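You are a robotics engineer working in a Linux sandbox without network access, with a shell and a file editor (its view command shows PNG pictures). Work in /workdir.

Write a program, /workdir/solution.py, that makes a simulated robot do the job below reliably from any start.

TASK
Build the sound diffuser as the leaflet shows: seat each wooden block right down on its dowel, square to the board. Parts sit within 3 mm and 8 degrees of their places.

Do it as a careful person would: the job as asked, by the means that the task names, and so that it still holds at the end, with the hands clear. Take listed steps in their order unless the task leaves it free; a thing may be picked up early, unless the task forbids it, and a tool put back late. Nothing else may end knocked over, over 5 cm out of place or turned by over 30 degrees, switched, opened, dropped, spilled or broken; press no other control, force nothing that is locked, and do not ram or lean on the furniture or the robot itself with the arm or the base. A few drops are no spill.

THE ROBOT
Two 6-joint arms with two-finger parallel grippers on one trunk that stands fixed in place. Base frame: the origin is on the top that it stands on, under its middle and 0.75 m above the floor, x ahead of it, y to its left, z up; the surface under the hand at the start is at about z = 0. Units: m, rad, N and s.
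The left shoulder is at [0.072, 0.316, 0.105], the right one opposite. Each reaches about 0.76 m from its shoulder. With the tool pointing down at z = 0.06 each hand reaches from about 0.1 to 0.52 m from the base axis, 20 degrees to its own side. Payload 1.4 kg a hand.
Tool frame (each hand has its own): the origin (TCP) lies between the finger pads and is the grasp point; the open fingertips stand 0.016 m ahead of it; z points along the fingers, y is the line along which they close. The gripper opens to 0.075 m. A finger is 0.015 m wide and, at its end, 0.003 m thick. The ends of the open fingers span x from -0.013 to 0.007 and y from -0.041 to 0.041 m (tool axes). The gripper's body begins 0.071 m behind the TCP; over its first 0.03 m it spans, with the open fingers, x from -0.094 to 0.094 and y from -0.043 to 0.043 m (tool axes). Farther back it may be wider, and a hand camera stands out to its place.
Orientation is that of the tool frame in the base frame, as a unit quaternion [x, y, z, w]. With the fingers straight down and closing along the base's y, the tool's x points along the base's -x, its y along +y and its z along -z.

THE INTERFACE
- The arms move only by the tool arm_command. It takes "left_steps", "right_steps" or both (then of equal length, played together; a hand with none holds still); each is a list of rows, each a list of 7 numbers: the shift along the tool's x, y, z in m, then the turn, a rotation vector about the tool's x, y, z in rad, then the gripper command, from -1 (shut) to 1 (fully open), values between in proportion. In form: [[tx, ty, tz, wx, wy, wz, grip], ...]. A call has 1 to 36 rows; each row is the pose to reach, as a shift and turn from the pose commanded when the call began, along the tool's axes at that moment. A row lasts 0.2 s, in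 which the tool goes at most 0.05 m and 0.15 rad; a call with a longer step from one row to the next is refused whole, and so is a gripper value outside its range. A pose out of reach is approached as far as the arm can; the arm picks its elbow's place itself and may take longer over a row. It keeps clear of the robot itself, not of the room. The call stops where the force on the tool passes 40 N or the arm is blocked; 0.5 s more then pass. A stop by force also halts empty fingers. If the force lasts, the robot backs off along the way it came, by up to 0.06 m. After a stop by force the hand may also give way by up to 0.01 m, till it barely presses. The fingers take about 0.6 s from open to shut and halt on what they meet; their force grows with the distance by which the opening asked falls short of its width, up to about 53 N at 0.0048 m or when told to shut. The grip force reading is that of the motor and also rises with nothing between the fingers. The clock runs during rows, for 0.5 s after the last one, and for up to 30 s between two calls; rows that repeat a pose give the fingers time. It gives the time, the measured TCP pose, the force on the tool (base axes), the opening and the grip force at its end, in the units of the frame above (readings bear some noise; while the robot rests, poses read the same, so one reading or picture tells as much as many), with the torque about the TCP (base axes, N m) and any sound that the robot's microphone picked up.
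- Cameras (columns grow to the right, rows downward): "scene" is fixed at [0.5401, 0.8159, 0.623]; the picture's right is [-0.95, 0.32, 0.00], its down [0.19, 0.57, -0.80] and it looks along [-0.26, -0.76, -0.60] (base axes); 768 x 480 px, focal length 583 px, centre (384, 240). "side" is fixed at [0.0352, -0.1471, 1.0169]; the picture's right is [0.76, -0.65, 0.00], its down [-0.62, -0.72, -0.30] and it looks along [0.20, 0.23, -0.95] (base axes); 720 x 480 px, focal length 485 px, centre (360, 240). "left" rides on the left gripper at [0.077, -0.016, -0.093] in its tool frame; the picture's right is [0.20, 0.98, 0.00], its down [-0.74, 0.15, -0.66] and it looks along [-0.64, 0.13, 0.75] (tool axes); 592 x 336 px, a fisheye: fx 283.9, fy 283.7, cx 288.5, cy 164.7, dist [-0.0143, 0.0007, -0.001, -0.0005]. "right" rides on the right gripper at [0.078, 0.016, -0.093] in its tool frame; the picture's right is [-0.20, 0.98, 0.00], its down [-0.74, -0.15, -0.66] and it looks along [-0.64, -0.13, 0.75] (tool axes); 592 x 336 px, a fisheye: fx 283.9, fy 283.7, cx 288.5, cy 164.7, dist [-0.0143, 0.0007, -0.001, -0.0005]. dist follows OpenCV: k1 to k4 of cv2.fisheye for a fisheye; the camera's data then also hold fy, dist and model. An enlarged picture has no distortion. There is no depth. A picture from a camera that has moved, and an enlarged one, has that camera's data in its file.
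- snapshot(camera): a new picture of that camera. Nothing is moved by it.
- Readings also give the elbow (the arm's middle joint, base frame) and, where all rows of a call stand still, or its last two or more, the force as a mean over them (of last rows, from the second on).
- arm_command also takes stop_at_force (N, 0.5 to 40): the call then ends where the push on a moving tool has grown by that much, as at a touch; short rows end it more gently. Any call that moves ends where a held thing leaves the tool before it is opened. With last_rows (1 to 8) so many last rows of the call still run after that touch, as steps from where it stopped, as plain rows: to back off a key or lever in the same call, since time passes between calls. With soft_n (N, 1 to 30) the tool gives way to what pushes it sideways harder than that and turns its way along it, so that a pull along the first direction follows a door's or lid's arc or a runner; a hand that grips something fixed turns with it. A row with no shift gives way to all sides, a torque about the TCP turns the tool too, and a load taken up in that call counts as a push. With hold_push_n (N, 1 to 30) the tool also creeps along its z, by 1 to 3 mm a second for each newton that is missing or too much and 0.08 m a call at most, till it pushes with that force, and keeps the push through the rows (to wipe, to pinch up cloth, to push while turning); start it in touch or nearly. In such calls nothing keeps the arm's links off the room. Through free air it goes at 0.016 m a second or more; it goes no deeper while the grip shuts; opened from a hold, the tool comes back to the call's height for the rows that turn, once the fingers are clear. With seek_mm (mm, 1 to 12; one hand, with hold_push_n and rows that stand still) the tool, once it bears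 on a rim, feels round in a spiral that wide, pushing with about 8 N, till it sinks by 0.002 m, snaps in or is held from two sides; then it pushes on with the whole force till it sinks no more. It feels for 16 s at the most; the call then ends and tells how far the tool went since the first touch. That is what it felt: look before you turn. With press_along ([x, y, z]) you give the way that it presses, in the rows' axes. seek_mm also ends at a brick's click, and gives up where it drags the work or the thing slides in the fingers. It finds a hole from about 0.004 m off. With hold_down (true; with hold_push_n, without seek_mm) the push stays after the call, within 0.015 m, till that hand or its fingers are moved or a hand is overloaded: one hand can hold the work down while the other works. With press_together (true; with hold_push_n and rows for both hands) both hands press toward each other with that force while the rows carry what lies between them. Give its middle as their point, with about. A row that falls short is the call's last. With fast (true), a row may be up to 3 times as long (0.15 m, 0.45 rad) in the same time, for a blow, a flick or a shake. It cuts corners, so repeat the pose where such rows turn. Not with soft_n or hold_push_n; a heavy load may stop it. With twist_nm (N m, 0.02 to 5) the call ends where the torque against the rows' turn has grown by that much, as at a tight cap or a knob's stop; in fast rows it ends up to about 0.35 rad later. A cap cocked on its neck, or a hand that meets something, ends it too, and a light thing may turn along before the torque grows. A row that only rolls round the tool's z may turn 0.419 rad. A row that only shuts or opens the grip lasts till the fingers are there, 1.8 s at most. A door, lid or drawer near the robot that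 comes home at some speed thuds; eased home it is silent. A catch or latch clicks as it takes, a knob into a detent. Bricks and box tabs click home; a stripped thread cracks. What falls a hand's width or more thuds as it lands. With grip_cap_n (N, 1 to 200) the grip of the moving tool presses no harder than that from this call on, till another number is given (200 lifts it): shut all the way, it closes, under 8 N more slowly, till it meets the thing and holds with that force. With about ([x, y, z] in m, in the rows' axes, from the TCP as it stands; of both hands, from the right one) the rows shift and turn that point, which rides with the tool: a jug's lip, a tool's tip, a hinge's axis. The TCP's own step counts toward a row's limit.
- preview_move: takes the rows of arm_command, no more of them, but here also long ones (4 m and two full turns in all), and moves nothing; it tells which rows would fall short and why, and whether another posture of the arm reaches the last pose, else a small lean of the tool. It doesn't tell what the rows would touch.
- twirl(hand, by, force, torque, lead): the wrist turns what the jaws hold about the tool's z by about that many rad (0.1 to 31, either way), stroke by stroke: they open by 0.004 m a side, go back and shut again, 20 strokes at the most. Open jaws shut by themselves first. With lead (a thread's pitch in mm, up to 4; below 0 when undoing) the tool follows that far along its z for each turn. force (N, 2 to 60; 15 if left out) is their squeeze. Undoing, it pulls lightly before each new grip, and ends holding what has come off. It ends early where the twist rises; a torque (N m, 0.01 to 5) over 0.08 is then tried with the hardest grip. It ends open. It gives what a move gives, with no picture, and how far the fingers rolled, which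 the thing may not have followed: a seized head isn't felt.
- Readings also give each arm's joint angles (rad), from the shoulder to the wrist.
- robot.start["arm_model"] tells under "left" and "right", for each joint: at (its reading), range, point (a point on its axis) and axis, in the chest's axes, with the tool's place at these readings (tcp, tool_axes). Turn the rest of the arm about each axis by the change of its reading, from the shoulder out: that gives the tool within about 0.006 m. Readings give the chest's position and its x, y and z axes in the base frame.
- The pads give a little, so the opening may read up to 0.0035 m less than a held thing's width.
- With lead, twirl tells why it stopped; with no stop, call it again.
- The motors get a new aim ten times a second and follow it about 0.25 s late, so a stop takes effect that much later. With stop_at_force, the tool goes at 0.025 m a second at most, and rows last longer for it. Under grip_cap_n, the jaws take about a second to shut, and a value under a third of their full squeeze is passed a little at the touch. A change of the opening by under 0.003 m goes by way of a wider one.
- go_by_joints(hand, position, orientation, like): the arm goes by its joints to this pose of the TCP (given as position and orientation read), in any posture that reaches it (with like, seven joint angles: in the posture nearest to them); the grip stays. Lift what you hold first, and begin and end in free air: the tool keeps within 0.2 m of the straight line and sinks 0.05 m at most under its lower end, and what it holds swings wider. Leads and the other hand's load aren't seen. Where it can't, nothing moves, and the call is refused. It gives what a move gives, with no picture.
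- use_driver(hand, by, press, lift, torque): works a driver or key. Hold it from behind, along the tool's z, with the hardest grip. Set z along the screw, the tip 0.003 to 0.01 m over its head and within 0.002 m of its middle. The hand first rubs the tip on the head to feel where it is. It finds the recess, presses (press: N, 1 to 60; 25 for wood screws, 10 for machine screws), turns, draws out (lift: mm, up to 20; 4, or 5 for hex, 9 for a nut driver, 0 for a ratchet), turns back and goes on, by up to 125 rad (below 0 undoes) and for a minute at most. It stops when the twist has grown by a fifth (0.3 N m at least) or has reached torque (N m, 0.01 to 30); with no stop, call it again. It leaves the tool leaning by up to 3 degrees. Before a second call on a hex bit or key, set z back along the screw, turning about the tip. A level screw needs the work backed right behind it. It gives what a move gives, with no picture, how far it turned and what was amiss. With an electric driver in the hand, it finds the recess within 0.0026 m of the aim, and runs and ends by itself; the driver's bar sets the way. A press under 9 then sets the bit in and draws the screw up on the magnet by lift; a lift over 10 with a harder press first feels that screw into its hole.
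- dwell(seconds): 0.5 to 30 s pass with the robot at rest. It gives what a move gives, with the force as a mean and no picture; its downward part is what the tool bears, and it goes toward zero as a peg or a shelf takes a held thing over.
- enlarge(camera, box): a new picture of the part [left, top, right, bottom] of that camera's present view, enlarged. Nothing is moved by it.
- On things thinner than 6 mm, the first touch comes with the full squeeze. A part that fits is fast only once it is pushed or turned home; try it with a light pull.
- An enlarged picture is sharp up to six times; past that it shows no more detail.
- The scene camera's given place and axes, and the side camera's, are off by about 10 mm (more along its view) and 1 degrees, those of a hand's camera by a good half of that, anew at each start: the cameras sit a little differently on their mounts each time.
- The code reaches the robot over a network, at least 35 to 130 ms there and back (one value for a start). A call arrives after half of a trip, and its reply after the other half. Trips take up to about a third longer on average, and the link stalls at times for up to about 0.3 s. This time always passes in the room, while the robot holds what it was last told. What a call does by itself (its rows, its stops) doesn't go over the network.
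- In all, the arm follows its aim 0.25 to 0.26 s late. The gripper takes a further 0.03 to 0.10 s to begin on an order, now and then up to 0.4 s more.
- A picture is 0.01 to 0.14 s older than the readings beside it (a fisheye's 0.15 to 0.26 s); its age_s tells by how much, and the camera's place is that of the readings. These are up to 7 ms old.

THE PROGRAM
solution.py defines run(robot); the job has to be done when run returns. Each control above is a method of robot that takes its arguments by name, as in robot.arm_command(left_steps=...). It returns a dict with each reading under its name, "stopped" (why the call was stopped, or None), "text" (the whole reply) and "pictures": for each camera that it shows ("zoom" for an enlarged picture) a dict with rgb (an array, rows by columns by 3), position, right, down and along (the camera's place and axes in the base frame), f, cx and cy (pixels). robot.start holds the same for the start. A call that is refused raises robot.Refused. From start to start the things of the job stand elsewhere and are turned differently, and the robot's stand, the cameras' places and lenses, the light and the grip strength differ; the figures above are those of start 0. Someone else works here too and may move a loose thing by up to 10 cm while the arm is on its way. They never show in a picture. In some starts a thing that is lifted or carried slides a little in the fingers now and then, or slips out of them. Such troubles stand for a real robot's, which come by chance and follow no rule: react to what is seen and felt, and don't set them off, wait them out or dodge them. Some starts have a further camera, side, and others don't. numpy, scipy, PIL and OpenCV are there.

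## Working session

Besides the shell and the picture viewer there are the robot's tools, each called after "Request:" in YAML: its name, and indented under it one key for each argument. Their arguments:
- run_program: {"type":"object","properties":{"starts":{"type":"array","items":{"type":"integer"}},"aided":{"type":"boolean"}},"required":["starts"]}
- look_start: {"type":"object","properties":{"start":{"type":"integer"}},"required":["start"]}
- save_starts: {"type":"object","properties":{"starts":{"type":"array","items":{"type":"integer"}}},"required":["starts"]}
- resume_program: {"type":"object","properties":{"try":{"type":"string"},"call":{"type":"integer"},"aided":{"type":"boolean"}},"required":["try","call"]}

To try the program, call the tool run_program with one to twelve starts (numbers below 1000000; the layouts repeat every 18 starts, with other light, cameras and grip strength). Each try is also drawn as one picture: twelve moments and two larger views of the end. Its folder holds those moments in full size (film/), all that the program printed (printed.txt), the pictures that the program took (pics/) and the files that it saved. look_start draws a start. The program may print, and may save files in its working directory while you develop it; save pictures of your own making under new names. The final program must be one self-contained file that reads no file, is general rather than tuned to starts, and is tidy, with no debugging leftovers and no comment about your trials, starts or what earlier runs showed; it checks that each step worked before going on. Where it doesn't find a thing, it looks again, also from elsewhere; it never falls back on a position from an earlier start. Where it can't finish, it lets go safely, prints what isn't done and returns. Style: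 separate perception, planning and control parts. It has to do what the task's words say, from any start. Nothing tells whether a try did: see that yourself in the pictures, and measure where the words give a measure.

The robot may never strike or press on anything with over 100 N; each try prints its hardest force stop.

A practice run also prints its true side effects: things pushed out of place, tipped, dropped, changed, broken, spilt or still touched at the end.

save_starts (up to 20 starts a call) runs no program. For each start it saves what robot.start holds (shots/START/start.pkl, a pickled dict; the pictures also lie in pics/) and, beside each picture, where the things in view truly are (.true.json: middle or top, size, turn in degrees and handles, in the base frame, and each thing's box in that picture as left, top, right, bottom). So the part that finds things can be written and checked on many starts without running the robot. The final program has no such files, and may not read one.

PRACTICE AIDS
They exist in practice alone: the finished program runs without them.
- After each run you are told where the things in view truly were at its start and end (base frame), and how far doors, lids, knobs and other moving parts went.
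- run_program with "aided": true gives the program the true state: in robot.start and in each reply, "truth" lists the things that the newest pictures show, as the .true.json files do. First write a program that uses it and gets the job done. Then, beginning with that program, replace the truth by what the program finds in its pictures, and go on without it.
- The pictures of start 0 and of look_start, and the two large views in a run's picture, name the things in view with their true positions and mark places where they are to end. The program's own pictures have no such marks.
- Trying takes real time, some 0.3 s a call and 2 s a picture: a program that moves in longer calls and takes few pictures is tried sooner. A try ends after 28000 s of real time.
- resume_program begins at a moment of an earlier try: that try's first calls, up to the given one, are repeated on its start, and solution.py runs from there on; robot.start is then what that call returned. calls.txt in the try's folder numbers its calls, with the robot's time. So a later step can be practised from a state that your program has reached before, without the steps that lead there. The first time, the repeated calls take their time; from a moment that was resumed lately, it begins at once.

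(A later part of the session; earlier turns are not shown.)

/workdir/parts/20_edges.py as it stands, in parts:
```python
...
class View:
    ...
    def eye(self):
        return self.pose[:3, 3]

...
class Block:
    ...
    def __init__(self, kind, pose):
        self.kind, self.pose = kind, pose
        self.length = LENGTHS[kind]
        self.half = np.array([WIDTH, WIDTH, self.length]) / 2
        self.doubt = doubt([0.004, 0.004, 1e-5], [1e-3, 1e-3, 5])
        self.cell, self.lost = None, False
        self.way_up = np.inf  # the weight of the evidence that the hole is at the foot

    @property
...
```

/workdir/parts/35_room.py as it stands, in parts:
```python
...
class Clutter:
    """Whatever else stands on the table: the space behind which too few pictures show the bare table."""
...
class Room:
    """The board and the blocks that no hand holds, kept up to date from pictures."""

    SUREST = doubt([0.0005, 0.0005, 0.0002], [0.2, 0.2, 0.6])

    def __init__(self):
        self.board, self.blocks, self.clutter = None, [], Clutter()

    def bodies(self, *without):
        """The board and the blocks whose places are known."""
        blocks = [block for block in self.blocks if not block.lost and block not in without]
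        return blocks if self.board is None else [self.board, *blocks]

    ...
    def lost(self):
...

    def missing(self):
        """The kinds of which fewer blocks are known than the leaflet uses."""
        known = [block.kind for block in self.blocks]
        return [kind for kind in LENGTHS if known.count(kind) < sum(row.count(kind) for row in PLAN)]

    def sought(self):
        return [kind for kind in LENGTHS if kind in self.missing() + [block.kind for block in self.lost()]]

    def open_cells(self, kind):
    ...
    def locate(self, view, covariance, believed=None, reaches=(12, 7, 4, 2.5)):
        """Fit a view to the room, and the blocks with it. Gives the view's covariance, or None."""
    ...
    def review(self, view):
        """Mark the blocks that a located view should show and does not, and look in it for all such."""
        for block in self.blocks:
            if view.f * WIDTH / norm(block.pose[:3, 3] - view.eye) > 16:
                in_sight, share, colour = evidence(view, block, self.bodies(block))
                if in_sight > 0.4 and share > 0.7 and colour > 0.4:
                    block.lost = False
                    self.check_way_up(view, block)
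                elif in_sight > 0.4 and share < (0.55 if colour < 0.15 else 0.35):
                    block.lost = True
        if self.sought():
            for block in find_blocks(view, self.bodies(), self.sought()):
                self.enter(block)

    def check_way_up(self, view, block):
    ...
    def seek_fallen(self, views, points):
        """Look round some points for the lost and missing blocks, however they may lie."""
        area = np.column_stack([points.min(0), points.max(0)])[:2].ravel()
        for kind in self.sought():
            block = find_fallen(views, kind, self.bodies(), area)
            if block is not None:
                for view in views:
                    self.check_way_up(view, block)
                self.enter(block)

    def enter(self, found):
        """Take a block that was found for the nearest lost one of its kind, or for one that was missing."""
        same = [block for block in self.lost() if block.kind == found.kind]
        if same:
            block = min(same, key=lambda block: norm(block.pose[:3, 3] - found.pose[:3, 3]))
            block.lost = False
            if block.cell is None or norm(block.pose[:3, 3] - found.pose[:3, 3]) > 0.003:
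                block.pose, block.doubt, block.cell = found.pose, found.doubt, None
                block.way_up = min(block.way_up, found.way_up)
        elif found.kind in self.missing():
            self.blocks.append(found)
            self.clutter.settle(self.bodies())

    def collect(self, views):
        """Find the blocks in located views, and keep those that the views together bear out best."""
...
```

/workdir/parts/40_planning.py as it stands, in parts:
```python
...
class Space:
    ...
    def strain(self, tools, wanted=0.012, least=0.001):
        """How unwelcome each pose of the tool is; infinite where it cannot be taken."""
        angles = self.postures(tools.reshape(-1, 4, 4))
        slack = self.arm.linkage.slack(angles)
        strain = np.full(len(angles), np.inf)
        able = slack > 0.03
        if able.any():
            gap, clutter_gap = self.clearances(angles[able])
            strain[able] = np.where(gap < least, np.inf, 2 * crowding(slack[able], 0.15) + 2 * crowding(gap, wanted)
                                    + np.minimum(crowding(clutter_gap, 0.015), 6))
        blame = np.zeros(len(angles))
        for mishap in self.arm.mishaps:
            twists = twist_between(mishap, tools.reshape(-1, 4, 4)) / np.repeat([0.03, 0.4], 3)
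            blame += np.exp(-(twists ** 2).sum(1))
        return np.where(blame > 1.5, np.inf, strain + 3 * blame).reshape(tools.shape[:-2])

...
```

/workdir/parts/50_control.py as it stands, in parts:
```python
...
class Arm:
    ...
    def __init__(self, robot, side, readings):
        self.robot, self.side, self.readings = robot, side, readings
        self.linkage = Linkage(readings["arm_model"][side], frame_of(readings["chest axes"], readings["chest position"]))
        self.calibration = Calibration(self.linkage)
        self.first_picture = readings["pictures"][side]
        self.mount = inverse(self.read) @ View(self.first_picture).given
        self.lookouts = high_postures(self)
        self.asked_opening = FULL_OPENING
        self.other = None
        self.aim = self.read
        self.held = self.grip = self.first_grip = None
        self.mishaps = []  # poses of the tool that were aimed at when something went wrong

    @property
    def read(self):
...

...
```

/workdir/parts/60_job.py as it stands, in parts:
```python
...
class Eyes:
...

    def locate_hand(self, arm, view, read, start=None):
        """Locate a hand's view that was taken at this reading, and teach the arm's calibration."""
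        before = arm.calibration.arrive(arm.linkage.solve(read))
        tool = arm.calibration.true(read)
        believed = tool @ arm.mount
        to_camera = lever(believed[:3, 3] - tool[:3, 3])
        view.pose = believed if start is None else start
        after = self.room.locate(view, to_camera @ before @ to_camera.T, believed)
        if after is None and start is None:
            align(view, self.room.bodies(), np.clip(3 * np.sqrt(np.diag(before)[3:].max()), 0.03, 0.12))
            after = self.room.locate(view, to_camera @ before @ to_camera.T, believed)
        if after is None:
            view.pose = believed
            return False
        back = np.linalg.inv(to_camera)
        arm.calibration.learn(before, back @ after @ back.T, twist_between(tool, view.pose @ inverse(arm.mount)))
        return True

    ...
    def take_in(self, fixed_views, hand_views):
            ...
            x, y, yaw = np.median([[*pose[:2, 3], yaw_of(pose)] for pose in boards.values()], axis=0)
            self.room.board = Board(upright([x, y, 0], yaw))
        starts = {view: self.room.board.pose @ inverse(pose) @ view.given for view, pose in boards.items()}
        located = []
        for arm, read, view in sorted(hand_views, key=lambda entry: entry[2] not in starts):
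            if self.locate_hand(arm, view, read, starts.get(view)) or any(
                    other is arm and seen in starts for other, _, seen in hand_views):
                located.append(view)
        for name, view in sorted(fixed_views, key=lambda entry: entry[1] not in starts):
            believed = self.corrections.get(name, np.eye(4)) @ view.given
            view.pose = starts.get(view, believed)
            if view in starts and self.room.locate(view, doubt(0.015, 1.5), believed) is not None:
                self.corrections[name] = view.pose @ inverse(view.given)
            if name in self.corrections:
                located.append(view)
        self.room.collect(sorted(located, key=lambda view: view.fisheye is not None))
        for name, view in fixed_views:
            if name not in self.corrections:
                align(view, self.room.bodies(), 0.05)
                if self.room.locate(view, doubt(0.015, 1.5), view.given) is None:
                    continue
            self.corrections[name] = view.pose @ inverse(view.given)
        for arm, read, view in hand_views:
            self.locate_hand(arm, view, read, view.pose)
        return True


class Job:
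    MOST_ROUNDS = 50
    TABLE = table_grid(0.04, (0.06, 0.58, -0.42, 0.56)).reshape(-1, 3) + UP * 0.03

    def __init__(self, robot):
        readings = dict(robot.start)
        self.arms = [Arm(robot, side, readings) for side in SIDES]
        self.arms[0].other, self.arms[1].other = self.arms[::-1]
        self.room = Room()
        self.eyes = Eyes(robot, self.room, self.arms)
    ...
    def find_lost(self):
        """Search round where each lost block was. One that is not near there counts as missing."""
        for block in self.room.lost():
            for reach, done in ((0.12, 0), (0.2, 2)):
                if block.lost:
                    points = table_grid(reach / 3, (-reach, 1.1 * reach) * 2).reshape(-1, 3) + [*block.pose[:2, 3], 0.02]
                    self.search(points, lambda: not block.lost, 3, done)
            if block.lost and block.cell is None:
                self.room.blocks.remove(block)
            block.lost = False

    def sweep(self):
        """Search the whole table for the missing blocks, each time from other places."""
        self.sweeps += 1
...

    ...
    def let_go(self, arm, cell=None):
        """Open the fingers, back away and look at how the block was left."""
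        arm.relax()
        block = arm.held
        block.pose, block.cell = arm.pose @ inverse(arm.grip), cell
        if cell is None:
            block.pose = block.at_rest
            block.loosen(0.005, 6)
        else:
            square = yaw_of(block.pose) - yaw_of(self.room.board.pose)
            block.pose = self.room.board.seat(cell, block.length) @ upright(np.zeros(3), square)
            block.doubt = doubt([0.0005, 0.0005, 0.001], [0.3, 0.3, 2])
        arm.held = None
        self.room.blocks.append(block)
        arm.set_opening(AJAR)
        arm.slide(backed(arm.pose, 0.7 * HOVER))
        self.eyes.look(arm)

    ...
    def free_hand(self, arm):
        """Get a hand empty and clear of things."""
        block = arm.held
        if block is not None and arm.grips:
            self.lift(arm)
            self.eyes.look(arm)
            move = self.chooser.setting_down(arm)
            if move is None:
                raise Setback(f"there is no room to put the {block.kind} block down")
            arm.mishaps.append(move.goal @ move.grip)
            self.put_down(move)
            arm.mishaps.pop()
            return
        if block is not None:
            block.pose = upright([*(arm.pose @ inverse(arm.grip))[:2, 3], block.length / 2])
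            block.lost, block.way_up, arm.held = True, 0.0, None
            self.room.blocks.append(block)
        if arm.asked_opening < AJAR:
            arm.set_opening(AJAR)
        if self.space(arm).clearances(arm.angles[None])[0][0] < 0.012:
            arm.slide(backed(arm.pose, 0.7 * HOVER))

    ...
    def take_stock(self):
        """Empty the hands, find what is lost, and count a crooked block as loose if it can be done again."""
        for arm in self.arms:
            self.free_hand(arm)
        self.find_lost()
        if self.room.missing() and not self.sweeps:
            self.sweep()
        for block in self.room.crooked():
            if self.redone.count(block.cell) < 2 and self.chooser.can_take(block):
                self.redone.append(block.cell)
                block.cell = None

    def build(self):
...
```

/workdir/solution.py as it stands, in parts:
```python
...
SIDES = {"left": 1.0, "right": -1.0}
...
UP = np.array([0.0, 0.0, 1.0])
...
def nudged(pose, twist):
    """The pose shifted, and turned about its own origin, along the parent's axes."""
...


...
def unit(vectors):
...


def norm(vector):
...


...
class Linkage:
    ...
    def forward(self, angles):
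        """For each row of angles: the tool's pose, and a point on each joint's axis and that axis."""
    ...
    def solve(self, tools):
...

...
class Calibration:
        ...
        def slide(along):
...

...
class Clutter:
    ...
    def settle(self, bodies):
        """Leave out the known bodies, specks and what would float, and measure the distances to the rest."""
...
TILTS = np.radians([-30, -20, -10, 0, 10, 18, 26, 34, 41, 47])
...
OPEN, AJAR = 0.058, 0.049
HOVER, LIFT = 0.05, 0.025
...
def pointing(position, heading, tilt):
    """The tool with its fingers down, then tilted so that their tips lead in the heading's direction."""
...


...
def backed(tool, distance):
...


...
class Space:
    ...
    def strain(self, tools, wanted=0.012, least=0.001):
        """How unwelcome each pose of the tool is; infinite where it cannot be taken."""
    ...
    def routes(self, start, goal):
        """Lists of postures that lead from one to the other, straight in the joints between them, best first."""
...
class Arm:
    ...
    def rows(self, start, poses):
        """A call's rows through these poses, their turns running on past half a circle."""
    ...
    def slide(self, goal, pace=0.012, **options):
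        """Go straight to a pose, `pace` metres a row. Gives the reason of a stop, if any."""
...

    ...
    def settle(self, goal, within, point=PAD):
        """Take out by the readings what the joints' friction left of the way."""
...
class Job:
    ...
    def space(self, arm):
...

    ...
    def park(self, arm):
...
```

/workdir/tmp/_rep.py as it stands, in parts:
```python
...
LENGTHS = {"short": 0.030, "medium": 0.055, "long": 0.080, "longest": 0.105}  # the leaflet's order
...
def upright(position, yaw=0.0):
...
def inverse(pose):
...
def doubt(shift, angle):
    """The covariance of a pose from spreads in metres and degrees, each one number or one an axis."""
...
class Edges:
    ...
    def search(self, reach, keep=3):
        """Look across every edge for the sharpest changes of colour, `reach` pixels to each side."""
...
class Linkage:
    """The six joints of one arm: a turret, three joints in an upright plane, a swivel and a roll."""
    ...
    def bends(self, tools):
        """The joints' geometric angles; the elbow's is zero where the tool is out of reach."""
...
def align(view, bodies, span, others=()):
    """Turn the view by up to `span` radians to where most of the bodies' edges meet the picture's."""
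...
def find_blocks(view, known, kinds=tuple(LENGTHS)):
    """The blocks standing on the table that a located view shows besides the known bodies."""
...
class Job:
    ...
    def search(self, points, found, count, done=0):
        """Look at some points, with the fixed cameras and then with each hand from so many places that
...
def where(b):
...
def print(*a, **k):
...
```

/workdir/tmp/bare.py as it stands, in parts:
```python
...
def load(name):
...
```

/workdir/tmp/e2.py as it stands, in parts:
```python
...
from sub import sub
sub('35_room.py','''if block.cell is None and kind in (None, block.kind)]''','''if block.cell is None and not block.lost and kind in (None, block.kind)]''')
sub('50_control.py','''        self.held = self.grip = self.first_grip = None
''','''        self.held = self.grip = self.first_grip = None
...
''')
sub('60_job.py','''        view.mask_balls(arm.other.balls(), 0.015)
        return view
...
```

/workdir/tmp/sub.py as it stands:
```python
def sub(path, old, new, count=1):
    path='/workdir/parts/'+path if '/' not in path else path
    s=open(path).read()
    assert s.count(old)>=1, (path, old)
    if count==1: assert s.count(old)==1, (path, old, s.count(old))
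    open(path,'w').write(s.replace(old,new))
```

```bash
cd /workdir && ls runs | tr '\n' ' '; python3 tmp/oor.py $(ls runs | grep -E "^01[234]_") 2>&1 | cut -c1-260 | head -60
```

```text
002_start1 003_start2 004_start2 005_start2 006_start105 006_start2 006_start21 006_start40 006_start59 006_start78 007_start19 007_start6 008_start19 009_start18 009_start20 009_start22 009_start23 009_start25 009_start26 009_start27 009_start28 009_start29 009_start31 009_start33 009_start35 010_start18 010_start20 010_start22 010_start23 010_start25 010_start27 010_start29 010_start35 011_start23 012_start23 012_start24 012_start30 012_start32 012_start34 012_start36 013_start23 013_start24 013_start30 013_start32 014_start30 014_start31 014_start32 014_start34 014_start36 014_start37 start23 738 l [0.137 0.096 0.099] [-2.07 -0.39  2.51  0.97  1.05 -1.62] 4 left hand out of reach, approached as far as the arm can: row 1 (row 1: the arm would meet the robot's body; short by 0.008 m and 0.0 rad)
start23 739 l [0.137 0.096 0.096] [-2.07 -0.38  2.52  0.96  1.05 -1.61] 4 left hand out of reach, approached as far as the arm can: row 1 (row 1: the arm would meet the robot's body; short by 0.008 m and 0.0 rad)
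start23 740 l [0.137 0.096 0.096] [-2.08 -0.39  2.52  0.95  1.05 -1.62] 4 left hand out of reach, approached as far as the arm can: row 1 (row 1: the arm would meet the robot's body; short by 0.009 m and 0.0 rad)
start23 741 l [0.137 0.096 0.096] [-2.08 -0.39  2.52  0.95  1.05 -1.62] 4 left hand out of reach, approached as far as the arm can: row 1 (row 1: the arm would meet the robot's body; short by 0.009 m and 0.0 rad)
start23 742 l [0.137 0.096 0.096] [-2.08 -0.39  2.52  0.95  1.05 -1.62] 4 left hand out of reach, approached as far as the arm can: row 1 (row 1: the arm would meet the robot's body; short by 0.008 m and 0.0 rad)
start23 743 l [0.137 0.096 0.096] [-2.07 -0.39  2.52  0.95  1.05 -1.62] 4 left hand out of reach, approached as far as the arm can: row 1 (row 1: the arm would meet the robot's body; short by 0.008 m and 0.0 rad)
start23 744 l [0.137 0.096 0.096] [-2.07 -0.39  2.52  0.95  1.05 -1.62] 14 left hand out of reach, approached as far as the arm can: row 2 (row 2: the arm would meet the robot's body; short by 0.004 m and 0.0 rad)
start23 745 l [0.138 0.096 0.097] [-2.07 -0.39  2.52  0.96  1.05 -1.62] 6 left hand out of reach, approached as far as the arm can: row 1 (row 1: the arm would meet the robot's body; short by 0.004 m and 0.0 rad)
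start24 614 l [0.46  0.078 0.228] [-0.52  0.69  0.23  1.77  0.15  0.43] 10 left hand out of reach, approached as far as the arm can: row 3 (row 3: joint 4 at its end (1 is at the shoulder); short by 0.012 m and 0.035 rad)
start30 616 r [ 0.341 -0.023  0.232] [0.78 0.45 0.59 1.77 0.14 0.54] 10 right hand out of reach, approached as far as the arm can: row 4 (row 4: joint 4 at its end (1 is at the shoulder); short by 0.011 m and 0.052 rad)
start30 636 r [ 0.37  -0.089  0.047] [0.68 0.42 1.38 1.32 0.07 1.46] 5 stopped in row 4 (right hand): the force on the tool changed by as much as was asked
start30 643 r [ 0.37  -0.091  0.048] [0.69 0.42 1.37 1.34 0.06 1.46] 5 stopped in row 4 (right hand): the force on the tool changed by as much as was asked
start30 650 r [ 0.372 -0.089  0.047] [0.68 0.42 1.38 1.32 0.06 1.46] 5 stopped in row 4 (right hand): the force on the tool changed by as much as was asked
start30 657 r [ 0.37  -0.091  0.048] [0.68 0.43 1.37 1.34 0.06 1.45] 5 stopped in row 4 (right hand): the force on the tool changed by as much as was asked
start30 664 r [ 0.371 -0.09   0.048] [0.69 0.42 1.37 1.33 0.06 1.46] 5 stopped in row 4 (right hand): the force on the tool changed by as much as was asked
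start30 671 r [ 0.373 -0.089  0.047] [0.68 0.42 1.37 1.32 0.06 1.46] 5 stopped in row 4 (right hand): the force on the tool changed by as much as was asked
start30 678 r [ 0.373 -0.089  0.047] [0.68 0.42 1.38 1.31 0.06 1.46] 5 stopped in row 4 (right hand): the force on the tool changed by as much as was asked
start30 685 r [ 0.371 -0.088  0.047] [0.68 0.42 1.38 1.32 0.07 1.46] 5 stopped in row 4 (right hand): the force on the tool changed by as much as was asked
start30 692 r [ 0.373 -0.088  0.047] [0.69 0.42 1.38 1.31 0.05 1.45] 5 stopped in row 4 (right hand): the force on the tool changed by as much as was asked
start30 825 r [ 0.271 -0.269  0.099] [ 0.73 -0.68  2.35  0.98 -0.97 -1.  ] 6 stopped in row 6 (right hand): the force on the tool changed by as much as was asked
start30 1029 l [0.348 0.106 0.147] [-0.61  0.2   1.26  1.43  0.17  0.52] 13 stopped in row 12 (left hand): the force on the tool changed by as much as was asked
start32 89 r [0.166 0.266 0.051] [1.33 0.87 0.73 0.94 0.3  0.39] 5 right hand out of reach, approached as far as the arm can: row 3 (row 3: the arm would meet the other arm; short by 0.011 m and 0.0 rad)
start32 127 l [ 0.163 -0.227  0.048] [-1.38  0.77  0.86  1.   -0.07 -0.27] 5 left hand out of reach, approached as far as the arm can: row 3 (row 3: the arm would meet the other arm; short by 0.006 m and 0.0 rad)
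start32 177 r [ 0.303 -0.293  0.064] [ 0.01 -0.26  2.06  0.97  0.02 -0.02] 7 stopped in row 6 (right hand): the force on the tool passed its limit at 43 N (the readings are from after the stop)
start32 185 r [ 0.285 -0.296  0.062] [-0.07 -0.18  1.99  1.32  0.37  1.64] 6 stopped in row 6 (right hand): the force on the tool passed its limit at 40 N (the readings are from after the stop)
start32 198 r [ 0.284 -0.29   0.061] [ 0.11 -0.19  1.99  1.33 -0.35 -1.7 ] 6 stopped in row 5 (right hand): the force on the tool passed its limit at 46 N (the readings are from after the stop)
start32 424 l [0.095 0.144 0.073] [-2.26 -0.01  2.22  1.47  0.65 -0.82] 4 stopped in row 3 (left hand): the force on the tool passed its limit at 54 N (the readings are from after the stop) (hand on the robot's body)
start32 425 l [0.095 0.143 0.074] [-2.26 -0.02  2.22  1.47  0.65 -0.82] 4 stopped in row 3 (left hand): the force on the tool passed its limit at 45 N (the readings are from after the stop) (hand on the robot's body)
start32 426 l [0.094 0.143 0.074] [-2.26 -0.02  2.22  1.47  0.65 -0.83] 4 stopped in row 4 (left hand): the force on the tool passed its limit at 42 N (the readings are from after the stop) (hand on the robot's body)
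start32 427 l [0.095 0.143 0.074] [-2.26 -0.01  2.22  1.47  0.65 -0.83] 4 stopped in row 4 (left hand): the force on the tool passed its limit at 41 N (the readings are from after the stop) (hand on the robot's body)
start32 428 l [0.095 0.143 0.073] [-2.26 -0.02  2.22  1.46  0.65 -0.83] 4 stopped in row 4 (left hand): the force on the tool passed its limit at 42 N (the readings are from after the stop) (hand on the robot's body)
start32 429 l [0.094 0.142 0.074] [-2.26 -0.01  2.21  1.47  0.65 -0.84] 12 stopped in row 6 (left hand): the force on the tool changed by as much as was asked (hand on the robot's body)
start32 717 l [0.442 0.04  0.258] [-0.63  0.65  0.2   1.75  0.21  0.53] 10 left hand out of reach, approached as far as the arm can: row 4 (row 4: joint 4 at its end (1 is at the shoulder); short by 0.005 m and 0.087 rad)
start30 279 l [0.256 0.224 0.056] [-0.92 -0.37  2.31  1.05  0.95  1.29] 7 stopped in row 6 (left hand): the force on the tool changed by as much as was asked
start30 283 l [0.272 0.199 0.146] [-0.32 -0.41  1.85  1.24 -0.21 -0.14] 25 stopped in row 25 (left hand): the held thing left the tool
start30 880 l [0.516 0.326 0.234] [0.   0.67 0.25 1.77 0.29 0.58] 10 left hand out of reach, approached as far as the arm can: row 3 (row 3: joint 4 at its end (1 is at the shoulder); short by 0.016 m and 0.052 rad)
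start30 1025 l [ 0.191 -0.005  0.129] [-1.17  0.13  1.42  1.31  0.03  0.07] 6 stopped in row 6 (left hand): the held thing left the tool
start30 1054 l [0.314 0.032 0.25 ] [-0.89 -0.06  1.28  1.2   0.26  0.4 ] 15 stopped in row 13 (left hand): the held thing left the tool
start31 63 l [0.081 0.152 0.054] [-1.23 -0.38  2.17  1.5  -0.42 -1.87] 5 left hand out of reach, approached as far as the arm can: row 1 (row 1: the arm would meet the robot's body; short by 0.008 m and 0.0 rad)
start31 98 l [0.064 0.145 0.038] [-1.27 -0.41  2.26  1.29  0.01  1.35] 5 left hand out of reach, approached as far as the arm can: row 3 (row 3: the arm would meet the robot's body; short by 0.008 m and 0.0 rad)
start31 129 r [0.071 0.132 0.08 ] [ 1.52  0.69  0.81  1.65 -0.18 -1.47] 5 right hand out of reach, approached as far as the arm can: row 1 (row 1: the arm would meet the other arm; short by 0.004 m and 0.0 rad)
start31 130 l [0.184 0.456 0.254] [ 0.9  -0.51  1.49  1.57  0.    0.01] 5 left hand out of reach, approached as far as the arm can: row 1 (row 1: the arm would meet the other arm; short by 0.009 m and 0.0 rad)
start31 131 r [0.071 0.132 0.08 ] [ 1.52  0.69  0.81  1.65 -0.18 -1.47] 5 right hand out of reach, approached as far as the arm can: row 1 (row 1: the arm would meet the other arm; short by 0.012 m and 0.0 rad)
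start31 142 l [0.075 0.151 0.052] [-1.41 -0.44  2.2   1.43 -0.31 -1.67] 5 left hand out of reach, approached as far as the arm can: row 1 (row 1: the arm would meet the robot's body; short by 0.004 m and 0.0 rad)
start31 291 l [0.185 0.421 0.037] [ 0.98 -0.37  2.23  1.28  0.05  1.69] 6 stopped in row 6 (left hand): the force on the tool changed by as much as was asked
start31 514 l [0.217 0.265 0.06 ] [-1.2   0.3   2.22  1.44  0.79 -0.52] 6 stopped in row 5 (left hand): the force on the tool changed by as much as was asked
start31 524 l [0.256 0.27  0.053] [ 0.79  0.09  2.41  1.1  -0.97  1.13] 6 stopped in row 5 (left hand): the force on the tool changed by as much as was asked
start31 532 l [0.251 0.437 0.052] [ 1.38 -0.27  2.68  0.45 -1.    1.96] 6 stopped in row 4 (left hand): the force on the tool changed by as much as was asked
start31 1122 l [0.242 0.238 0.08 ] [-0.84 -0.17  2.04  1.59  0.81  2.05] 5 left hand out of reach, approached as far as the arm can: row 3 (row 3: joint 6 at its end (1 is at the shoulder); short by 0.007 m and 0.0 rad)
start32 89 r [0.167 0.268 0.051] [1.33 0.88 0.7  0.96 0.29 0.39] 5 right hand out of reach, approached as far as the arm can: row 3 (row 3: the arm would meet the other arm; short by 0.01 m and 0.0 rad)
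start32 125 l [ 0.162 -0.227  0.05 ] [-1.38  0.77  0.85  1.   -0.06 -0.27] 5 left hand out of reach, approached as far as the arm can: row 3 (row 3: the arm would meet the other arm; short by 0.006 m and 0.0 rad)
start32 169 l [0.303 0.135 0.055] [-0.76 -0.2   2.12  0.7   0.43  0.58] 15 stopped in row 15 (left hand): the force on the tool changed by as much as was asked
start32 234 l [0.51  0.51  0.067] [0.43 1.04 0.25 1.65 0.05 0.14] 5 left hand out of reach, approached as far as the arm can: row 1 (row 1: joint 4 at its end (1 is at the shoulder); short by 0.011 m and 0.0 rad)
start32 238 l [0.51  0.49  0.099] [0.39 0.95 0.28 1.67 0.07 0.18] 21 left hand out of reach, approached as far as the arm can: row 4 (row 4: joint 4 at its end (1 is at the shoulder); short by 0.026 m and 0.035 rad)
start34 217 l [0.205 0.274 0.052] [ 0.74  0.28  2.18  1.47 -0.62  0.61] 7 stopped in row 4 (left hand): the force on the tool changed by as much as was asked
start34 223 l [0.199 0.319 0.069] [-0.78  0.2   2.15  1.56  0.59 -0.56] 23 stopped in row 23 (left hand): the held thing left the tool
start34 241 l [0.193 0.287 0.092] [-0.42 -0.37  2.03  1.77  0.48  2.05] 5 left hand out of reach, approached as far as the arm can: row 2 (row 2: joint 4, 6 at its end (1 is at the shoulder); short by 0.008 m and 0.0 rad)
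start34 427 r [ 0.339 -0.171  0.062] [0.26 0.18 1.65 1.38 0.57 1.75] 6 stopped in row 6 (right hand): the held thing left the tool
start34 533 l [0.481 0.254 0.238] [-0.05  0.26  0.91  1.38 -0.27 -0.51] 12 stopped in row 10 (left hand): the held thing left the tool
start36 112 l [0.149 0.393 0.04 ] [ 1.39 -0.21  2.23  1.36 -0.25  0.76] 5 left hand out of reach, approached as far as the arm can: row 3 (row 3: the arm would meet the robot's body; short by 0.009 m and 0.0 rad)
```

```bash
cd /workdir && cat > tmp/e1.py <<'E'
exec(open('/workdir/tmp/sub.py').read())
# held blocks count as known
sub('35_room.py','''        self.board, self.blocks, self.clutter = None, [], Clutter()
''','''        self.board, self.blocks, self.carried, self.clutter = None, [], [], Clutter()

    def hand_out(self, block):
        self.blocks.remove(block)
        self.carried.append(block)
        block.glimpsed = False

    def take_back(self, block):
        self.carried.remove(block)
        self.blocks.append(block)
''')
sub('35_room.py','''    """The board and the blocks that no hand holds, kept up to date from pictures."""''','''    """The board and the blocks, kept up to date from pictures; those in a hand are only counted."""''')
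sub('35_room.py','known = [block.kind for block in self.blocks]','known = [block.kind for block in self.blocks + self.carried]')
sub('60_job.py','''        self.room.blocks.remove(block)
        arm.held, arm.grip''','''        self.room.hand_out(block)
        arm.held, arm.grip''')
sub('60_job.py','''        arm.held = None
        self.room.blocks.append(block)''','''        arm.held = None
        self.room.take_back(block)''')
sub('60_job.py','''True, 0.0, None
            self.room.blocks.append(block)''','''True, 0.0, None
            self.room.take_back(block)''')
# single pictures place a block only once
sub('20_edges.py','''        self.cell, self.lost = None, False
''','''        self.cell, self.lost = None, False
        self.glimpsed = False  # found anew in one picture only, which can take a lying block for a standing one
''')
sub('35_room.py','''    def sought(self):
        return [kind for kind in LENGTHS if kind in self.missing() + [block.kind for block in self.lost()]]
''','''    def sought(self, lost):
        return [kind for kind in LENGTHS if kind in self.missing() + [block.kind for block in lost]]
''')
sub('35_room.py','''        if self.sought():
            for block in find_blocks(view, self.bodies(), self.sought()):
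                self.enter(block)
''','''        for block in find_blocks(view, self.bodies(), self.sought(block for block in self.lost() if not block.glimpsed)):
            block.glimpsed = True
            self.enter(block)
''')
sub('35_room.py','''        return [kind for kind in LENGTHS if kind in self.missing() + [block.kind for block in lost]]
''','''        kinds = self.missing() + [block.kind for block in lost]
        return [kind for kind in LENGTHS if kind in kinds]
''')
sub('35_room.py','for kind in self.sought():','for kind in self.sought(self.lost()):')
sub('35_room.py','''                block.pose, block.doubt, block.cell = found.pose, found.doubt, None
''','''                block.pose, block.doubt, block.glimpsed, block.cell = found.pose, found.doubt, found.glimpsed, None
''')
# fixed cameras
sub('60_job.py','''        for name, view in sorted(fixed_views, key=lambda entry: entry[1] not in starts):
            believed = self.corrections.get(name, np.eye(4)) @ view.given
            view.pose = starts.get(view, believed)
            if view in starts and self.room.locate(view, doubt(0.015, 1.5), believed) is not None:
                self.corrections[name] = view.pose @ inverse(view.given)
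            if name in self.corrections:
                located.append(view)
        self.room.collect(sorted(located, key=lambda view: view.fisheye is not None))
        for name, view in fixed_views:
            if name not in self.corrections:
                align(view, self.room.bodies(), 0.05)
                if self.room.locate(view, doubt(0.015, 1.5), view.given) is None:
                    continue
            self.corrections[name] = view.pose @ inverse(view.given)
        for arm''','''        for name, view in sorted(fixed_views, key=lambda entry: entry[1] not in starts):
            if view in starts or name in self.corrections:
                self.locate_fixed(name, view, starts.get(view))
            if name in self.corrections:
                located.append(view)
        self.room.collect(sorted(located, key=lambda view: view.fisheye is not None))
        for name, view in reversed(fixed_views):
            self.locate_fixed(name, view)
        for arm''')
sub('60_job.py','''    def locate_hand(self''','''    def locate_fixed(self, name, view, start=None):
        """Locate a fixed camera's view, and keep how far that camera is from its given place."""
        believed = self.corrections.get(name, np.eye(4)) @ view.given
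        view.pose = believed if start is None else start
        if start is None and name not in self.corrections:
            align(view, self.room.bodies(), 0.05)
        if self.room.locate(view, doubt(0.015, 1.5), believed) is None:
            view.pose = believed
        else:
            self.corrections[name] = view.pose @ inverse(view.given)

    def locate_hand(self''')
# patience
sub('40_planning.py','np.where(blame > 1.5, np.inf','np.where(blame > self.arm.patience, np.inf')
sub('50_control.py','''something went wrong
''','''something went wrong
        self.patience = 1.5  # a pose near more mishaps than this is not tried again
''')
sub('60_job.py','''                    self.sweep()
                else:
                    return''','''                    self.sweep()
                elif kind and any(arm.patience < min(len(arm.mishaps), 5) for arm in self.arms):
                    for arm in self.arms:
                        arm.patience += 1
                else:
                    return''')
sub('60_job.py','MOST_ROUNDS = 50','MOST_ROUNDS = 90')
E
python3 tmp/e1.py && python3 - <<'E'
import pickle
for run in ['014_start36','014_start31','014_start32']:
    s,rec=pickle.load(open(f'/workdir/runs/{run}/rec.pkl','rb'))
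    k=0
    for n,(name,kk,r) in enumerate(rec):
        if name=='preview_move' and 'meet' in r['text'] and k<2: print(run,n,r['text'][:700],list(r)); k+=1
print(s['arm_model']['left'])
E
```

```text
{'at': [0.00489, 0.43406, 0.0, 1.2713, 1.43152, 1.56713, 0.00454], 'range': [[-2.58309, 3.01942], [-1.53589, 2.05949], [0.0, 0.0], [0.03491, 3.05433], [-1.53589, 1.53589], [0.03491, 3.10669], [-2.05949, 2.05949]], 'point': [[0.06, 0.3, -0.0409], [0.08, 0.2999, 0.0], [0.08, 0.2999, 0.0], [0.191, 0.2993, 0.2396], [0.4419, 0.2981, 0.2661], [0.4817, 0.2979, 0.1923], [0.4424, 0.298, 0.1569]], 'axis': [[0.0, 0.0, -1.0], [0.0049, 1.0, 0.0], [0.0, 0.0, 0.0], [0.0049, 1.0, 0.0], [0.0049, 1.0, 0.0], [1.0, -0.0049, 0.0047], [-0.0047, 0.0037, 1.0]], 'slides': [False, False, False, False, False, False, False], 'tcp': [0.399, 0.2975, 0.0256], 'tool_axes': [[-1.0, 0.0004, -0.0047], [0.0004, 1.0, -0.0037], [0.0047, -0.0037, -1.0]]}
```

```bash
cd /workdir && cat > tmp/probe.py <<'E'

def run(robot):
    import re, pickle
    job = Job(robot); chance = np.random.default_rng(int(robot.start['pictures']['scene']['rgb'].sum()))
    job.room.clutter.free[:] = True; job.room.clutter.settle([])
    for arm in job.arms:
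        arm.asked_opening = OPEN
        outward = unit(np.r_[arm.read[:2, 3] - arm.linkage.base, 0])
        arm.slide(nudged(arm.pose, np.r_[UP * 0.07, np.cross(outward, UP) * 0.45]), pace=0.02)
        job.park(arm)
    out = []
    for k in range(700):
        arm = job.arms[k % 2]; space = job.space(arm); s = SIDES[arm.side]
        while True:
            own = k % 6 < 4
            xy = [chance.uniform(.04, .26), s * chance.uniform(.05, .5)] if own else [chance.uniform(.04, .26), -s * chance.uniform(.05, .4)]
            tool = pointing([*xy, chance.uniform(.025, .06) if chance.random() < .6 else chance.uniform(.06, .11)], chance.uniform(-np.pi, np.pi), chance.choice(TILTS))
            if np.isfinite(space.strain(np.array([tool, backed(tool, .025), backed(tool, HOVER)]), least=.002)).all(): break
        hover = arm.linkage.solve(backed(tool, HOVER))
        route = next(space.routes(arm.angles, hover), None)
        if route is None: continue
        lengths = np.r_[0, np.cumsum(np.linalg.norm(np.diff(route, axis=0), axis=1))]
        along = np.linspace(0, lengths[-1], 21)[1:]
        poses = arm.linkage.forward(np.column_stack([np.interp(along, lengths, j) for j in route.T]))[0]
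        poses = np.concatenate([poses, [backed(tool, d) for d in np.linspace(HOVER, 0, 11)[1:]]])
        try: text = robot.preview_move(**arm.rows(arm.read, poses))['text']
        except robot.Refused as e: continue
        out.append((arm.side, poses, text, arm.other.read))
    pickle.dump((robot.start['arm_model'], out), open('probe.pkl', 'wb'))
    print(len(out), sum('meet' in o[2] for o in out))
    print([o[2] for o in out if 'meet' in o[2]][0][:600])
E
cat parts/*.py tmp/probe.py > solution.py
```

```text
(no output)
```

Request:
run_program:
  starts: [0,13]
  aided: true

```text
start 0: the program ran to its end; ended at 95 s after 706 calls; force stops 0; side effects: none; picture: runs/015_start0/film.png
truly, at the start (base frame, m): short wooden block middle [0.13, -0.08, 0.015], turned 28.0 degrees; short wooden block middle [0.15, 0.382, 0.015], turned -58.0 degrees; short wooden block middle [0.231, 0.303, 0.015], turned -74.0 degrees; medium wooden block middle [0.285, 0.007, 0.028], turned -66.0 degrees; medium wooden block middle [0.231, 0.416, 0.028], turned -122.0 degrees; medium wooden block middle [0.338, -0.084, 0.028], turned -79.0 degrees; long wooden block middle [0.158, 0.217, 0.04], turned -13.0 degrees; long wooden block middle [0.45, 0.333, 0.04], turned -109.0 degrees; long wooden block middle [0.272, -0.085, 0.04], turned -51.0 degrees; long wooden block middle [0.356, 0.326, 0.04], turned -102.0 degrees; longest wooden block middle [0.524, 0.417, 0.053], turned -109.0 degrees; longest wooden block middle [0.456, 0.438, 0.053], turned -109.0 degrees; longest wooden block middle [0.401, 0.017, 0.053], turned -98.0 degrees; head grille middle [0.41, -0.285, 0.035], turned -90.0 degrees; body sleeve middle [0.45, -0.195, 0.032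], turned -90.0 degrees; transformer can middle [0.28, -0.285, 0.015], turned -90.0 degrees
truly, at the end (base frame, m): short wooden block middle [0.13, -0.08, 0.015], turned 28.0 degrees; short wooden block middle [0.15, 0.382, 0.015], turned -58.0 degrees; short wooden block middle [0.231, 0.303, 0.015], turned -74.0 degrees; medium wooden block middle [0.285, 0.007, 0.028], turned -66.0 degrees; medium wooden block middle [0.231, 0.416, 0.028], turned -122.0 degrees; medium wooden block middle [0.338, -0.084, 0.028], turned -79.0 degrees; long wooden block middle [0.158, 0.217, 0.04], turned -13.0 degrees; long wooden block middle [0.45, 0.333, 0.04], turned -109.0 degrees; long wooden block middle [0.272, -0.085, 0.04], turned -51.0 degrees; long wooden block middle [0.356, 0.326, 0.04], turned -102.0 degrees; longest wooden block middle [0.524, 0.417, 0.053], turned -109.0 degrees; longest wooden block middle [0.456, 0.438, 0.053], turned -109.0 degrees; longest wooden block middle [0.401, 0.017, 0.053], turned -98.0 degrees; transformer can middle [0.28, -0.285, 0.015], turned -90.0 degrees; microphone chassis on its stand middle [0.38, -0.42, 0.056], turned -90.0 degrees; head grille middle [0.41, -0.285, 0.035], turned -90.0 degrees
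700 39
left hand would fall short: row 21, 22, 23, 24, 25, 26, 27, 28, 29, 30 (row 21: the arm would meet the robot's body; short by 0.007 m and 0.017 rad; no clear posture reaches the last pose from here; it does with the tool turned by [-0.087, -0.244, -0.052] rad about the base axes)

start 13: the program ran to its end; ended at 95 s after 706 calls; force stops 0; side effects: none; picture: runs/015_start13/film.png
truly, at the start (base frame, m): short wooden block middle [0.071, -0.161, 0.015], turned 160.0 degrees; short wooden block middle [0.063, 0.145, 0.015], turned -89.0 degrees; short wooden block middle [0.156, 0.113, 0.015], turned -121.0 degrees; medium wooden block middle [0.277, -0.121, 0.028], turned -118.0 degrees; medium wooden block middle [0.263, 0.248, 0.028], turned -86.0 degrees; medium wooden block middle [0.388, -0.193, 0.028], turned -82.0 degrees; long wooden block middle [0.156, -0.143, 0.04], turned 15.0 degrees; long wooden block middle [0.347, 0.206, 0.04], turned -90.0 degrees; long wooden block middle [0.259, -0.252, 0.04], turned -15.0 degrees; long wooden block middle [0.268, 0.186, 0.04], turned -89.0 degrees; longest wooden block middle [0.435, 0.256, 0.053], turned -93.0 degrees; longest wooden block middle [0.305, 0.337, 0.053], turned 177.0 degrees; longest wooden block middle [0.394, -0.129, 0.053], turned -74.0 degrees; body sleeve middle [0.4, -0.345, 0.032], turned -90.0 degrees; head grille middle [0.36, -0.435, 0.035], turned -90.0 degrees; trim ring middle [0.26, -0.345, 0.005], turned -90.0 degrees
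truly, at the end (base frame, m): short wooden block middle [0.071, -0.161, 0.015], turned 160.0 degrees; short wooden block middle [0.063, 0.145, 0.015], turned -89.0 degrees; short wooden block middle [0.156, 0.113, 0.015], turned -121.0 degrees; medium wooden block middle [0.277, -0.121, 0.028], turned -118.0 degrees; medium wooden block middle [0.263, 0.248, 0.028], turned -86.0 degrees; medium wooden block middle [0.388, -0.193, 0.028], turned -82.0 degrees; long wooden block middle [0.156, -0.143, 0.04], turned 15.0 degrees; long wooden block middle [0.347, 0.206, 0.04], turned -90.0 degrees; long wooden block middle [0.259, -0.252, 0.04], turned -15.0 degrees; long wooden block middle [0.268, 0.186, 0.04], turned -89.0 degrees; longest wooden block middle [0.435, 0.256, 0.053], turned -93.0 degrees; longest wooden block middle [0.305, 0.337, 0.053], turned 177.0 degrees; longest wooden block middle [0.394, -0.129, 0.053], turned -74.0 degrees; transformer can middle [0.23, -0.435, 0.015], turned -90.0 degrees; head grille middle [0.36, -0.435, 0.035], turned -90.0 degrees; trim ring middle [0.26, -0.345, 0.005], turned -90.0 degrees
700 37
left hand would fall short: row 22, 23, 24, 25, 26, 27, 28, 29, 30 (row 22: the arm would meet the robot's body; short by 0.007 m and 0.0 rad; no clear posture reaches the last pose from here)
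```

```bash
cd /workdir && cat > tmp/probefit.py <<'E'
import sys; sys.path.insert(0,'/workdir/dev')
from lib import *
import re, collections
S=[]
for run in ['015_start0','015_start13']:
    model,out=pickle.load(open(f'runs/{run}/probe.pkl','rb'))
    L={s:Linkage(model[s],upright([0,0,.105])) for s in SIDES}
    for side,poses,text,other in out:
        m=re.search(r'short: row ([\d, ]+) \(row (\d+): ([^;]*); short by ([\d.]+)',text)
        first=int(m.group(2))-1 if m else 30; why=m.group(3) if m else None
        for k in range(min(first+1,30)):
            if k>=15 or k==first: S.append((side,poses[k],why if k==first else None,L[side].bends(poses[k]),L[side].solve(poses[k]),float(m.group(4)) if k==first else 0, k))
print(collections.Counter(s[2] for s in S), L['left'].base)
pickle.dump((S,model),open('tmp/probe_S.pkl','wb'))
for s in S:
    if s[2]: print(s[0][0], s[6], s[1][:3,3], s[3].round(2), s[2][-16:], s[5])
E
python3 tmp/probefit.py | sort -k1,1 | cut -c1-130
```

```text
Counter({None: 20582, "the arm would meet the robot's body": 75, 'the arm would meet the other arm': 1}) [0.06 0.3 ]
l 19 [ 0.116 -0.139  0.099] [-1.54  0.64  0.84  1.66 -0.   -1.85] et the other arm 0.004
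l 19 [0.135 0.079 0.092] [-1.79 -0.19  2.07  1.3   0.52 -1.5 ] the robot's body 0.016
l 20 [0.043 0.38  0.13 ] [ 1.7  -0.74  2.01  1.72 -0.08 -0.46] the robot's body 0.007
l 20 [0.071 0.179 0.071] [-1.4  -0.59  2.19  1.58 -0.31 -1.69] the robot's body 0.005
l 20 [0.149 0.407 0.089] [ 1.82 -0.48  2.27  1.56 -0.48  1.13] the robot's body 0.007
l 21 [0.034 0.432 0.07 ] [ 2.18 -0.47  2.18  1.6  -0.57 -1.88] the robot's body 0.007
l 21 [0.053 0.417 0.07 ] [ 2.11 -0.42  2.18  1.5  -0.13  0.85] the robot's body 0.006
l 21 [0.127 0.197 0.071] [-1.49  0.    2.02  1.59  0.24 -0.44] the robot's body 0.005
l 21 [0.185 0.402 0.088] [ 1.11 -0.64  2.21  1.51 -0.16  1.95] the robot's body 0.006
l 22 [0.066 0.17  0.069] [-0.93 -0.26  2.15  1.5  -0.26  0.8 ] the robot's body 0.007
l 23 [ 0.095 -0.172  0.052] [-1.48  0.36  1.57  0.5  -0.07 -0.08] the robot's body 0.007
l 23 [0.071 0.396 0.069] [ 0.96 -0.25  2.14  1.56  0.16 -0.46] the robot's body 0.008
l 23 [0.109 0.397 0.069] [ 1.33 -0.51  2.18  1.46  0.    0.58] the robot's body 0.006
l 24 [0.067 0.423 0.069] [ 1.63 -0.22  2.05  1.48 -0.04  0.2 ] the robot's body 0.004
l 24 [0.103 0.228 0.071] [-0.92 -0.39  2.16  1.55 -0.02  0.14] the robot's body 0.004
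l 24 [0.142 0.17  0.055] [-1.88 -0.45  2.39  1.34  0.5  -1.28] the robot's body 0.005
l 25 [0.098 0.392 0.065] [ 0.67 -0.05  2.09  1.58  0.2  -0.36] the robot's body 0.007
l 25 [0.141 0.225 0.062] [-1.33 -0.26  2.18  1.5   0.22 -0.64] the robot's body 0.005
l 25 [0.171 0.177 0.054] [-1.63 -0.41  2.38  1.29  0.51 -1.34] the robot's body 0.006
l 26 [0.126 0.387 0.071] [ 1.5  -0.27  2.15  1.55 -0.21  0.62] the robot's body 0.005
l 27 [ 0.204 -0.172  0.036] [-1.46  0.74  1.02  1.26  0.33 -1.9 ] the robot's body 0.006
l 27 [0.08  0.166 0.053] [-1.06  0.13  1.97  1.53 -0.2   0.36] the robot's body 0.008
l 27 [0.082 0.437 0.072] [ 1.31 -0.53  2.16  1.44 -0.16 -1.19] the robot's body 0.003
l 27 [0.132 0.21  0.047] [-0.14 -0.12  2.23  1.44 -0.33  0.64] the robot's body 0.005
l 27 [0.14  0.058 0.056] [-1.23 -0.62  2.46  0.48 -0.05 -0.04] the robot's body 0.004
l 27 [0.185 0.394 0.044] [ 1.27 -0.48  2.35  1.34 -0.82 -1.68] the robot's body 0.004
l 27 [0.201 0.23  0.081] [-1.14 -0.59  2.27  1.46  0.35 -1.57] the robot's body 0.006
l 28 [0.116 0.19  0.068] [-1.85 -0.43  2.25  1.5   0.3  -1.  ] the robot's body 0.004
l 28 [0.168 0.189 0.03 ] [-1.51 -0.08  2.27  1.26  0.43 -0.93] the robot's body 0.005
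l 28 [0.171 0.296 0.043] [-0.22 -0.06  2.1   1.44  0.07 -0.2 ] the robot's body 0.006
l 29 [ 0.09  -0.197  0.07 ] [-1.4   0.44  1.43  0.57 -0.46 -0.48] the robot's body 0.004
l 29 [0.066 0.148 0.101] [-1.52 -0.61  2.09  1.35 -0.07 -0.2 ] the robot's body 0.004
l 29 [0.09  0.193 0.068] [-1.45 -0.27  2.09  1.49  0.04 -0.23] the robot's body 0.007
l 29 [0.115 0.427 0.041] [ 1.06 -0.51  2.28  1.34 -0.17 -1.4 ] the robot's body 0.007
l 29 [0.245 0.258 0.04 ] [-0.46 -0.8   2.5   0.83  0.4   0.51] the robot's body 0.004
r 19 [ 0.077 -0.41   0.076] [-1.3  -0.66  2.2   1.51  0.15  1.05] the robot's body 0.009
r 19 [ 0.137 -0.324  0.124] [-0.25 -0.58  2.    1.72  0.    0.1 ] the robot's body 0.006
r 20 [ 0.072 -0.44   0.069] [-2.    0.03  2.    1.56  0.29 -0.54] the robot's body 0.005
r 20 [ 0.092 -0.415  0.073] [-0.55 -0.17  2.16  1.56 -0.34  0.66] the robot's body 0.004
r 20 [ 0.175 -0.3    0.07 ] [-0.12 -0.64  2.22  1.57 -0.17 -1.58] the robot's body 0.004
r 21 [ 0.082 -0.17   0.07 ] [ 1.09 -0.5   2.18  1.47  0.   -1.15] the robot's body 0.005
r 22 [ 0.06  -0.419  0.069] [-1.9  -0.11  2.04  1.54  0.13 -0.38] the robot's body 0.008
r 22 [ 0.076 -0.423  0.073] [-1.33 -0.6   2.19  1.48  0.16  1.15] the robot's body 0.003
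r 22 [ 0.098 -0.183  0.068] [ 1.37 -0.6   2.21  1.55  0.17  1.66] the robot's body 0.007
r 22 [ 0.105 -0.177  0.072] [ 1.56 -0.59  2.21  1.52  0.    1.55] the robot's body 0.004
r 22 [ 0.131 -0.465  0.051] [-1.67 -0.67  2.42  1.06  0.77  1.12] the robot's body 0.005
r 22 [ 0.139 -0.245  0.084] [ 0.79 -0.36  2.08  1.58 -0.04  0.25] the robot's body 0.008
r 22 [ 0.147 -0.301  0.081] [ 0.15 -0.03  2.02  1.68 -0.06  0.1 ] the robot's body 0.006
r 22 [ 0.148 -0.337  0.074] [ 0.1  -0.26  2.13  1.58 -0.16  0.46] the robot's body 0.004
r 22 [0.101 0.191 0.066] [1.4  0.47 1.34 0.7  0.37 0.46] the robot's body 0.004
r 23 [0.117 0.201 0.069] [1.41 0.4  1.5  0.44 0.2  0.19] the robot's body 0.008
r 24 [ 0.061 -0.184  0.07 ] [ 1.13 -0.38  2.15  1.5   0.12 -0.72] the robot's body 0.004
r 24 [ 0.105 -0.422  0.063] [-0.72  0.03  2.03  1.55 -0.26  0.48] the robot's body 0.004
r 24 [ 0.155 -0.239  0.055] [-0.22 -0.16  2.23  1.48  0.34 -0.66] the robot's body 0.004
r 25 [ 0.05  -0.421  0.074] [-1.07 -0.27  2.13  1.54 -0.23  0.72] the robot's body 0.003
r 25 [ 0.182 -0.336  0.077] [-0.24 -0.38  2.08  1.44  0.    0.12] the robot's body 0.006
r 25 [0.119 0.203 0.045] [1.36 0.73 0.94 1.12 0.48 0.9 ] the robot's body 0.003
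r 25 [0.121 0.197 0.066] [1.45 0.38 1.54 0.4  0.01 0.01] the robot's body 0.009
r 26 [ 0.06 -0.17  0.07] [ 1.01 -0.54  2.24  1.5   0.17 -1.28] the robot's body 0.005
r 26 [ 0.078 -0.431  0.068] [-1.77 -0.62  2.24  1.53  0.   -1.73] the robot's body 0.006
r 26 [ 0.089 -0.456  0.052] [-2.05 -0.55  2.37  1.32  0.35 -1.55] the robot's body 0.007
r 26 [ 0.095 -0.158  0.056] [ 1.27 -0.48  2.2   1.44  0.31  1.65] the robot's body 0.004
r 26 [ 0.095 -0.413  0.073] [-2.02 -0.42  2.23  1.54  0.29 -0.94] the robot's body 0.004
r 26 [ 0.103 -0.212  0.064] [ 0.72 -0.19  2.12  1.54  0.13 -0.37] the robot's body 0.006
r 26 [ 0.132 -0.415  0.044] [-1.48 -0.37  2.25  1.35  0.15 -1.01] the robot's body 0.007
r 26 [ 0.146 -0.206  0.054] [ 1.52 -0.35  2.26  1.43 -0.29  0.96] the robot's body 0.007
r 26 [ 0.23  -0.289  0.054] [ 0.52 -0.93  2.5   1.01 -0.64 -0.76] the robot's body 0.006
r 27 [0.096 0.158 0.041] [1.37 0.75 0.91 1.45 0.59 1.51] the robot's body 0.004
r 27 [0.121 0.215 0.059] [1.32 0.74 0.9  1.11 0.62 0.96] the robot's body 0.007
r 28 [ 0.096 -0.17   0.044] [ 1.37 -0.13  2.08  1.36 -0.03  0.14] the robot's body 0.004
r 28 [ 0.11  -0.168  0.053] [ 1.11 -0.51  2.23  1.41 -0.17 -1.49] the robot's body 0.008
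r 28 [ 0.18  -0.315  0.065] [-0.02 -0.61  2.23  1.44  0.15  1.07] the robot's body 0.004
r 28 [ 0.191 -0.296  0.091] [ 0.07 -0.56  2.1   1.43  0.06  0.34] the robot's body 0.004
r 28 [0.078 0.153 0.051] [ 1.26  0.8   0.94  1.48  0.52 -1.42] the robot's body 0.008
r 29 [ 0.09  -0.386  0.072] [-1.51 -0.39  2.15  1.54  0.06 -0.34] the robot's body 0.004
r 29 [ 0.159 -0.295  0.038] [ 0.5   0.04  2.14  1.46 -0.18  0.32] the robot's body 0.006
```

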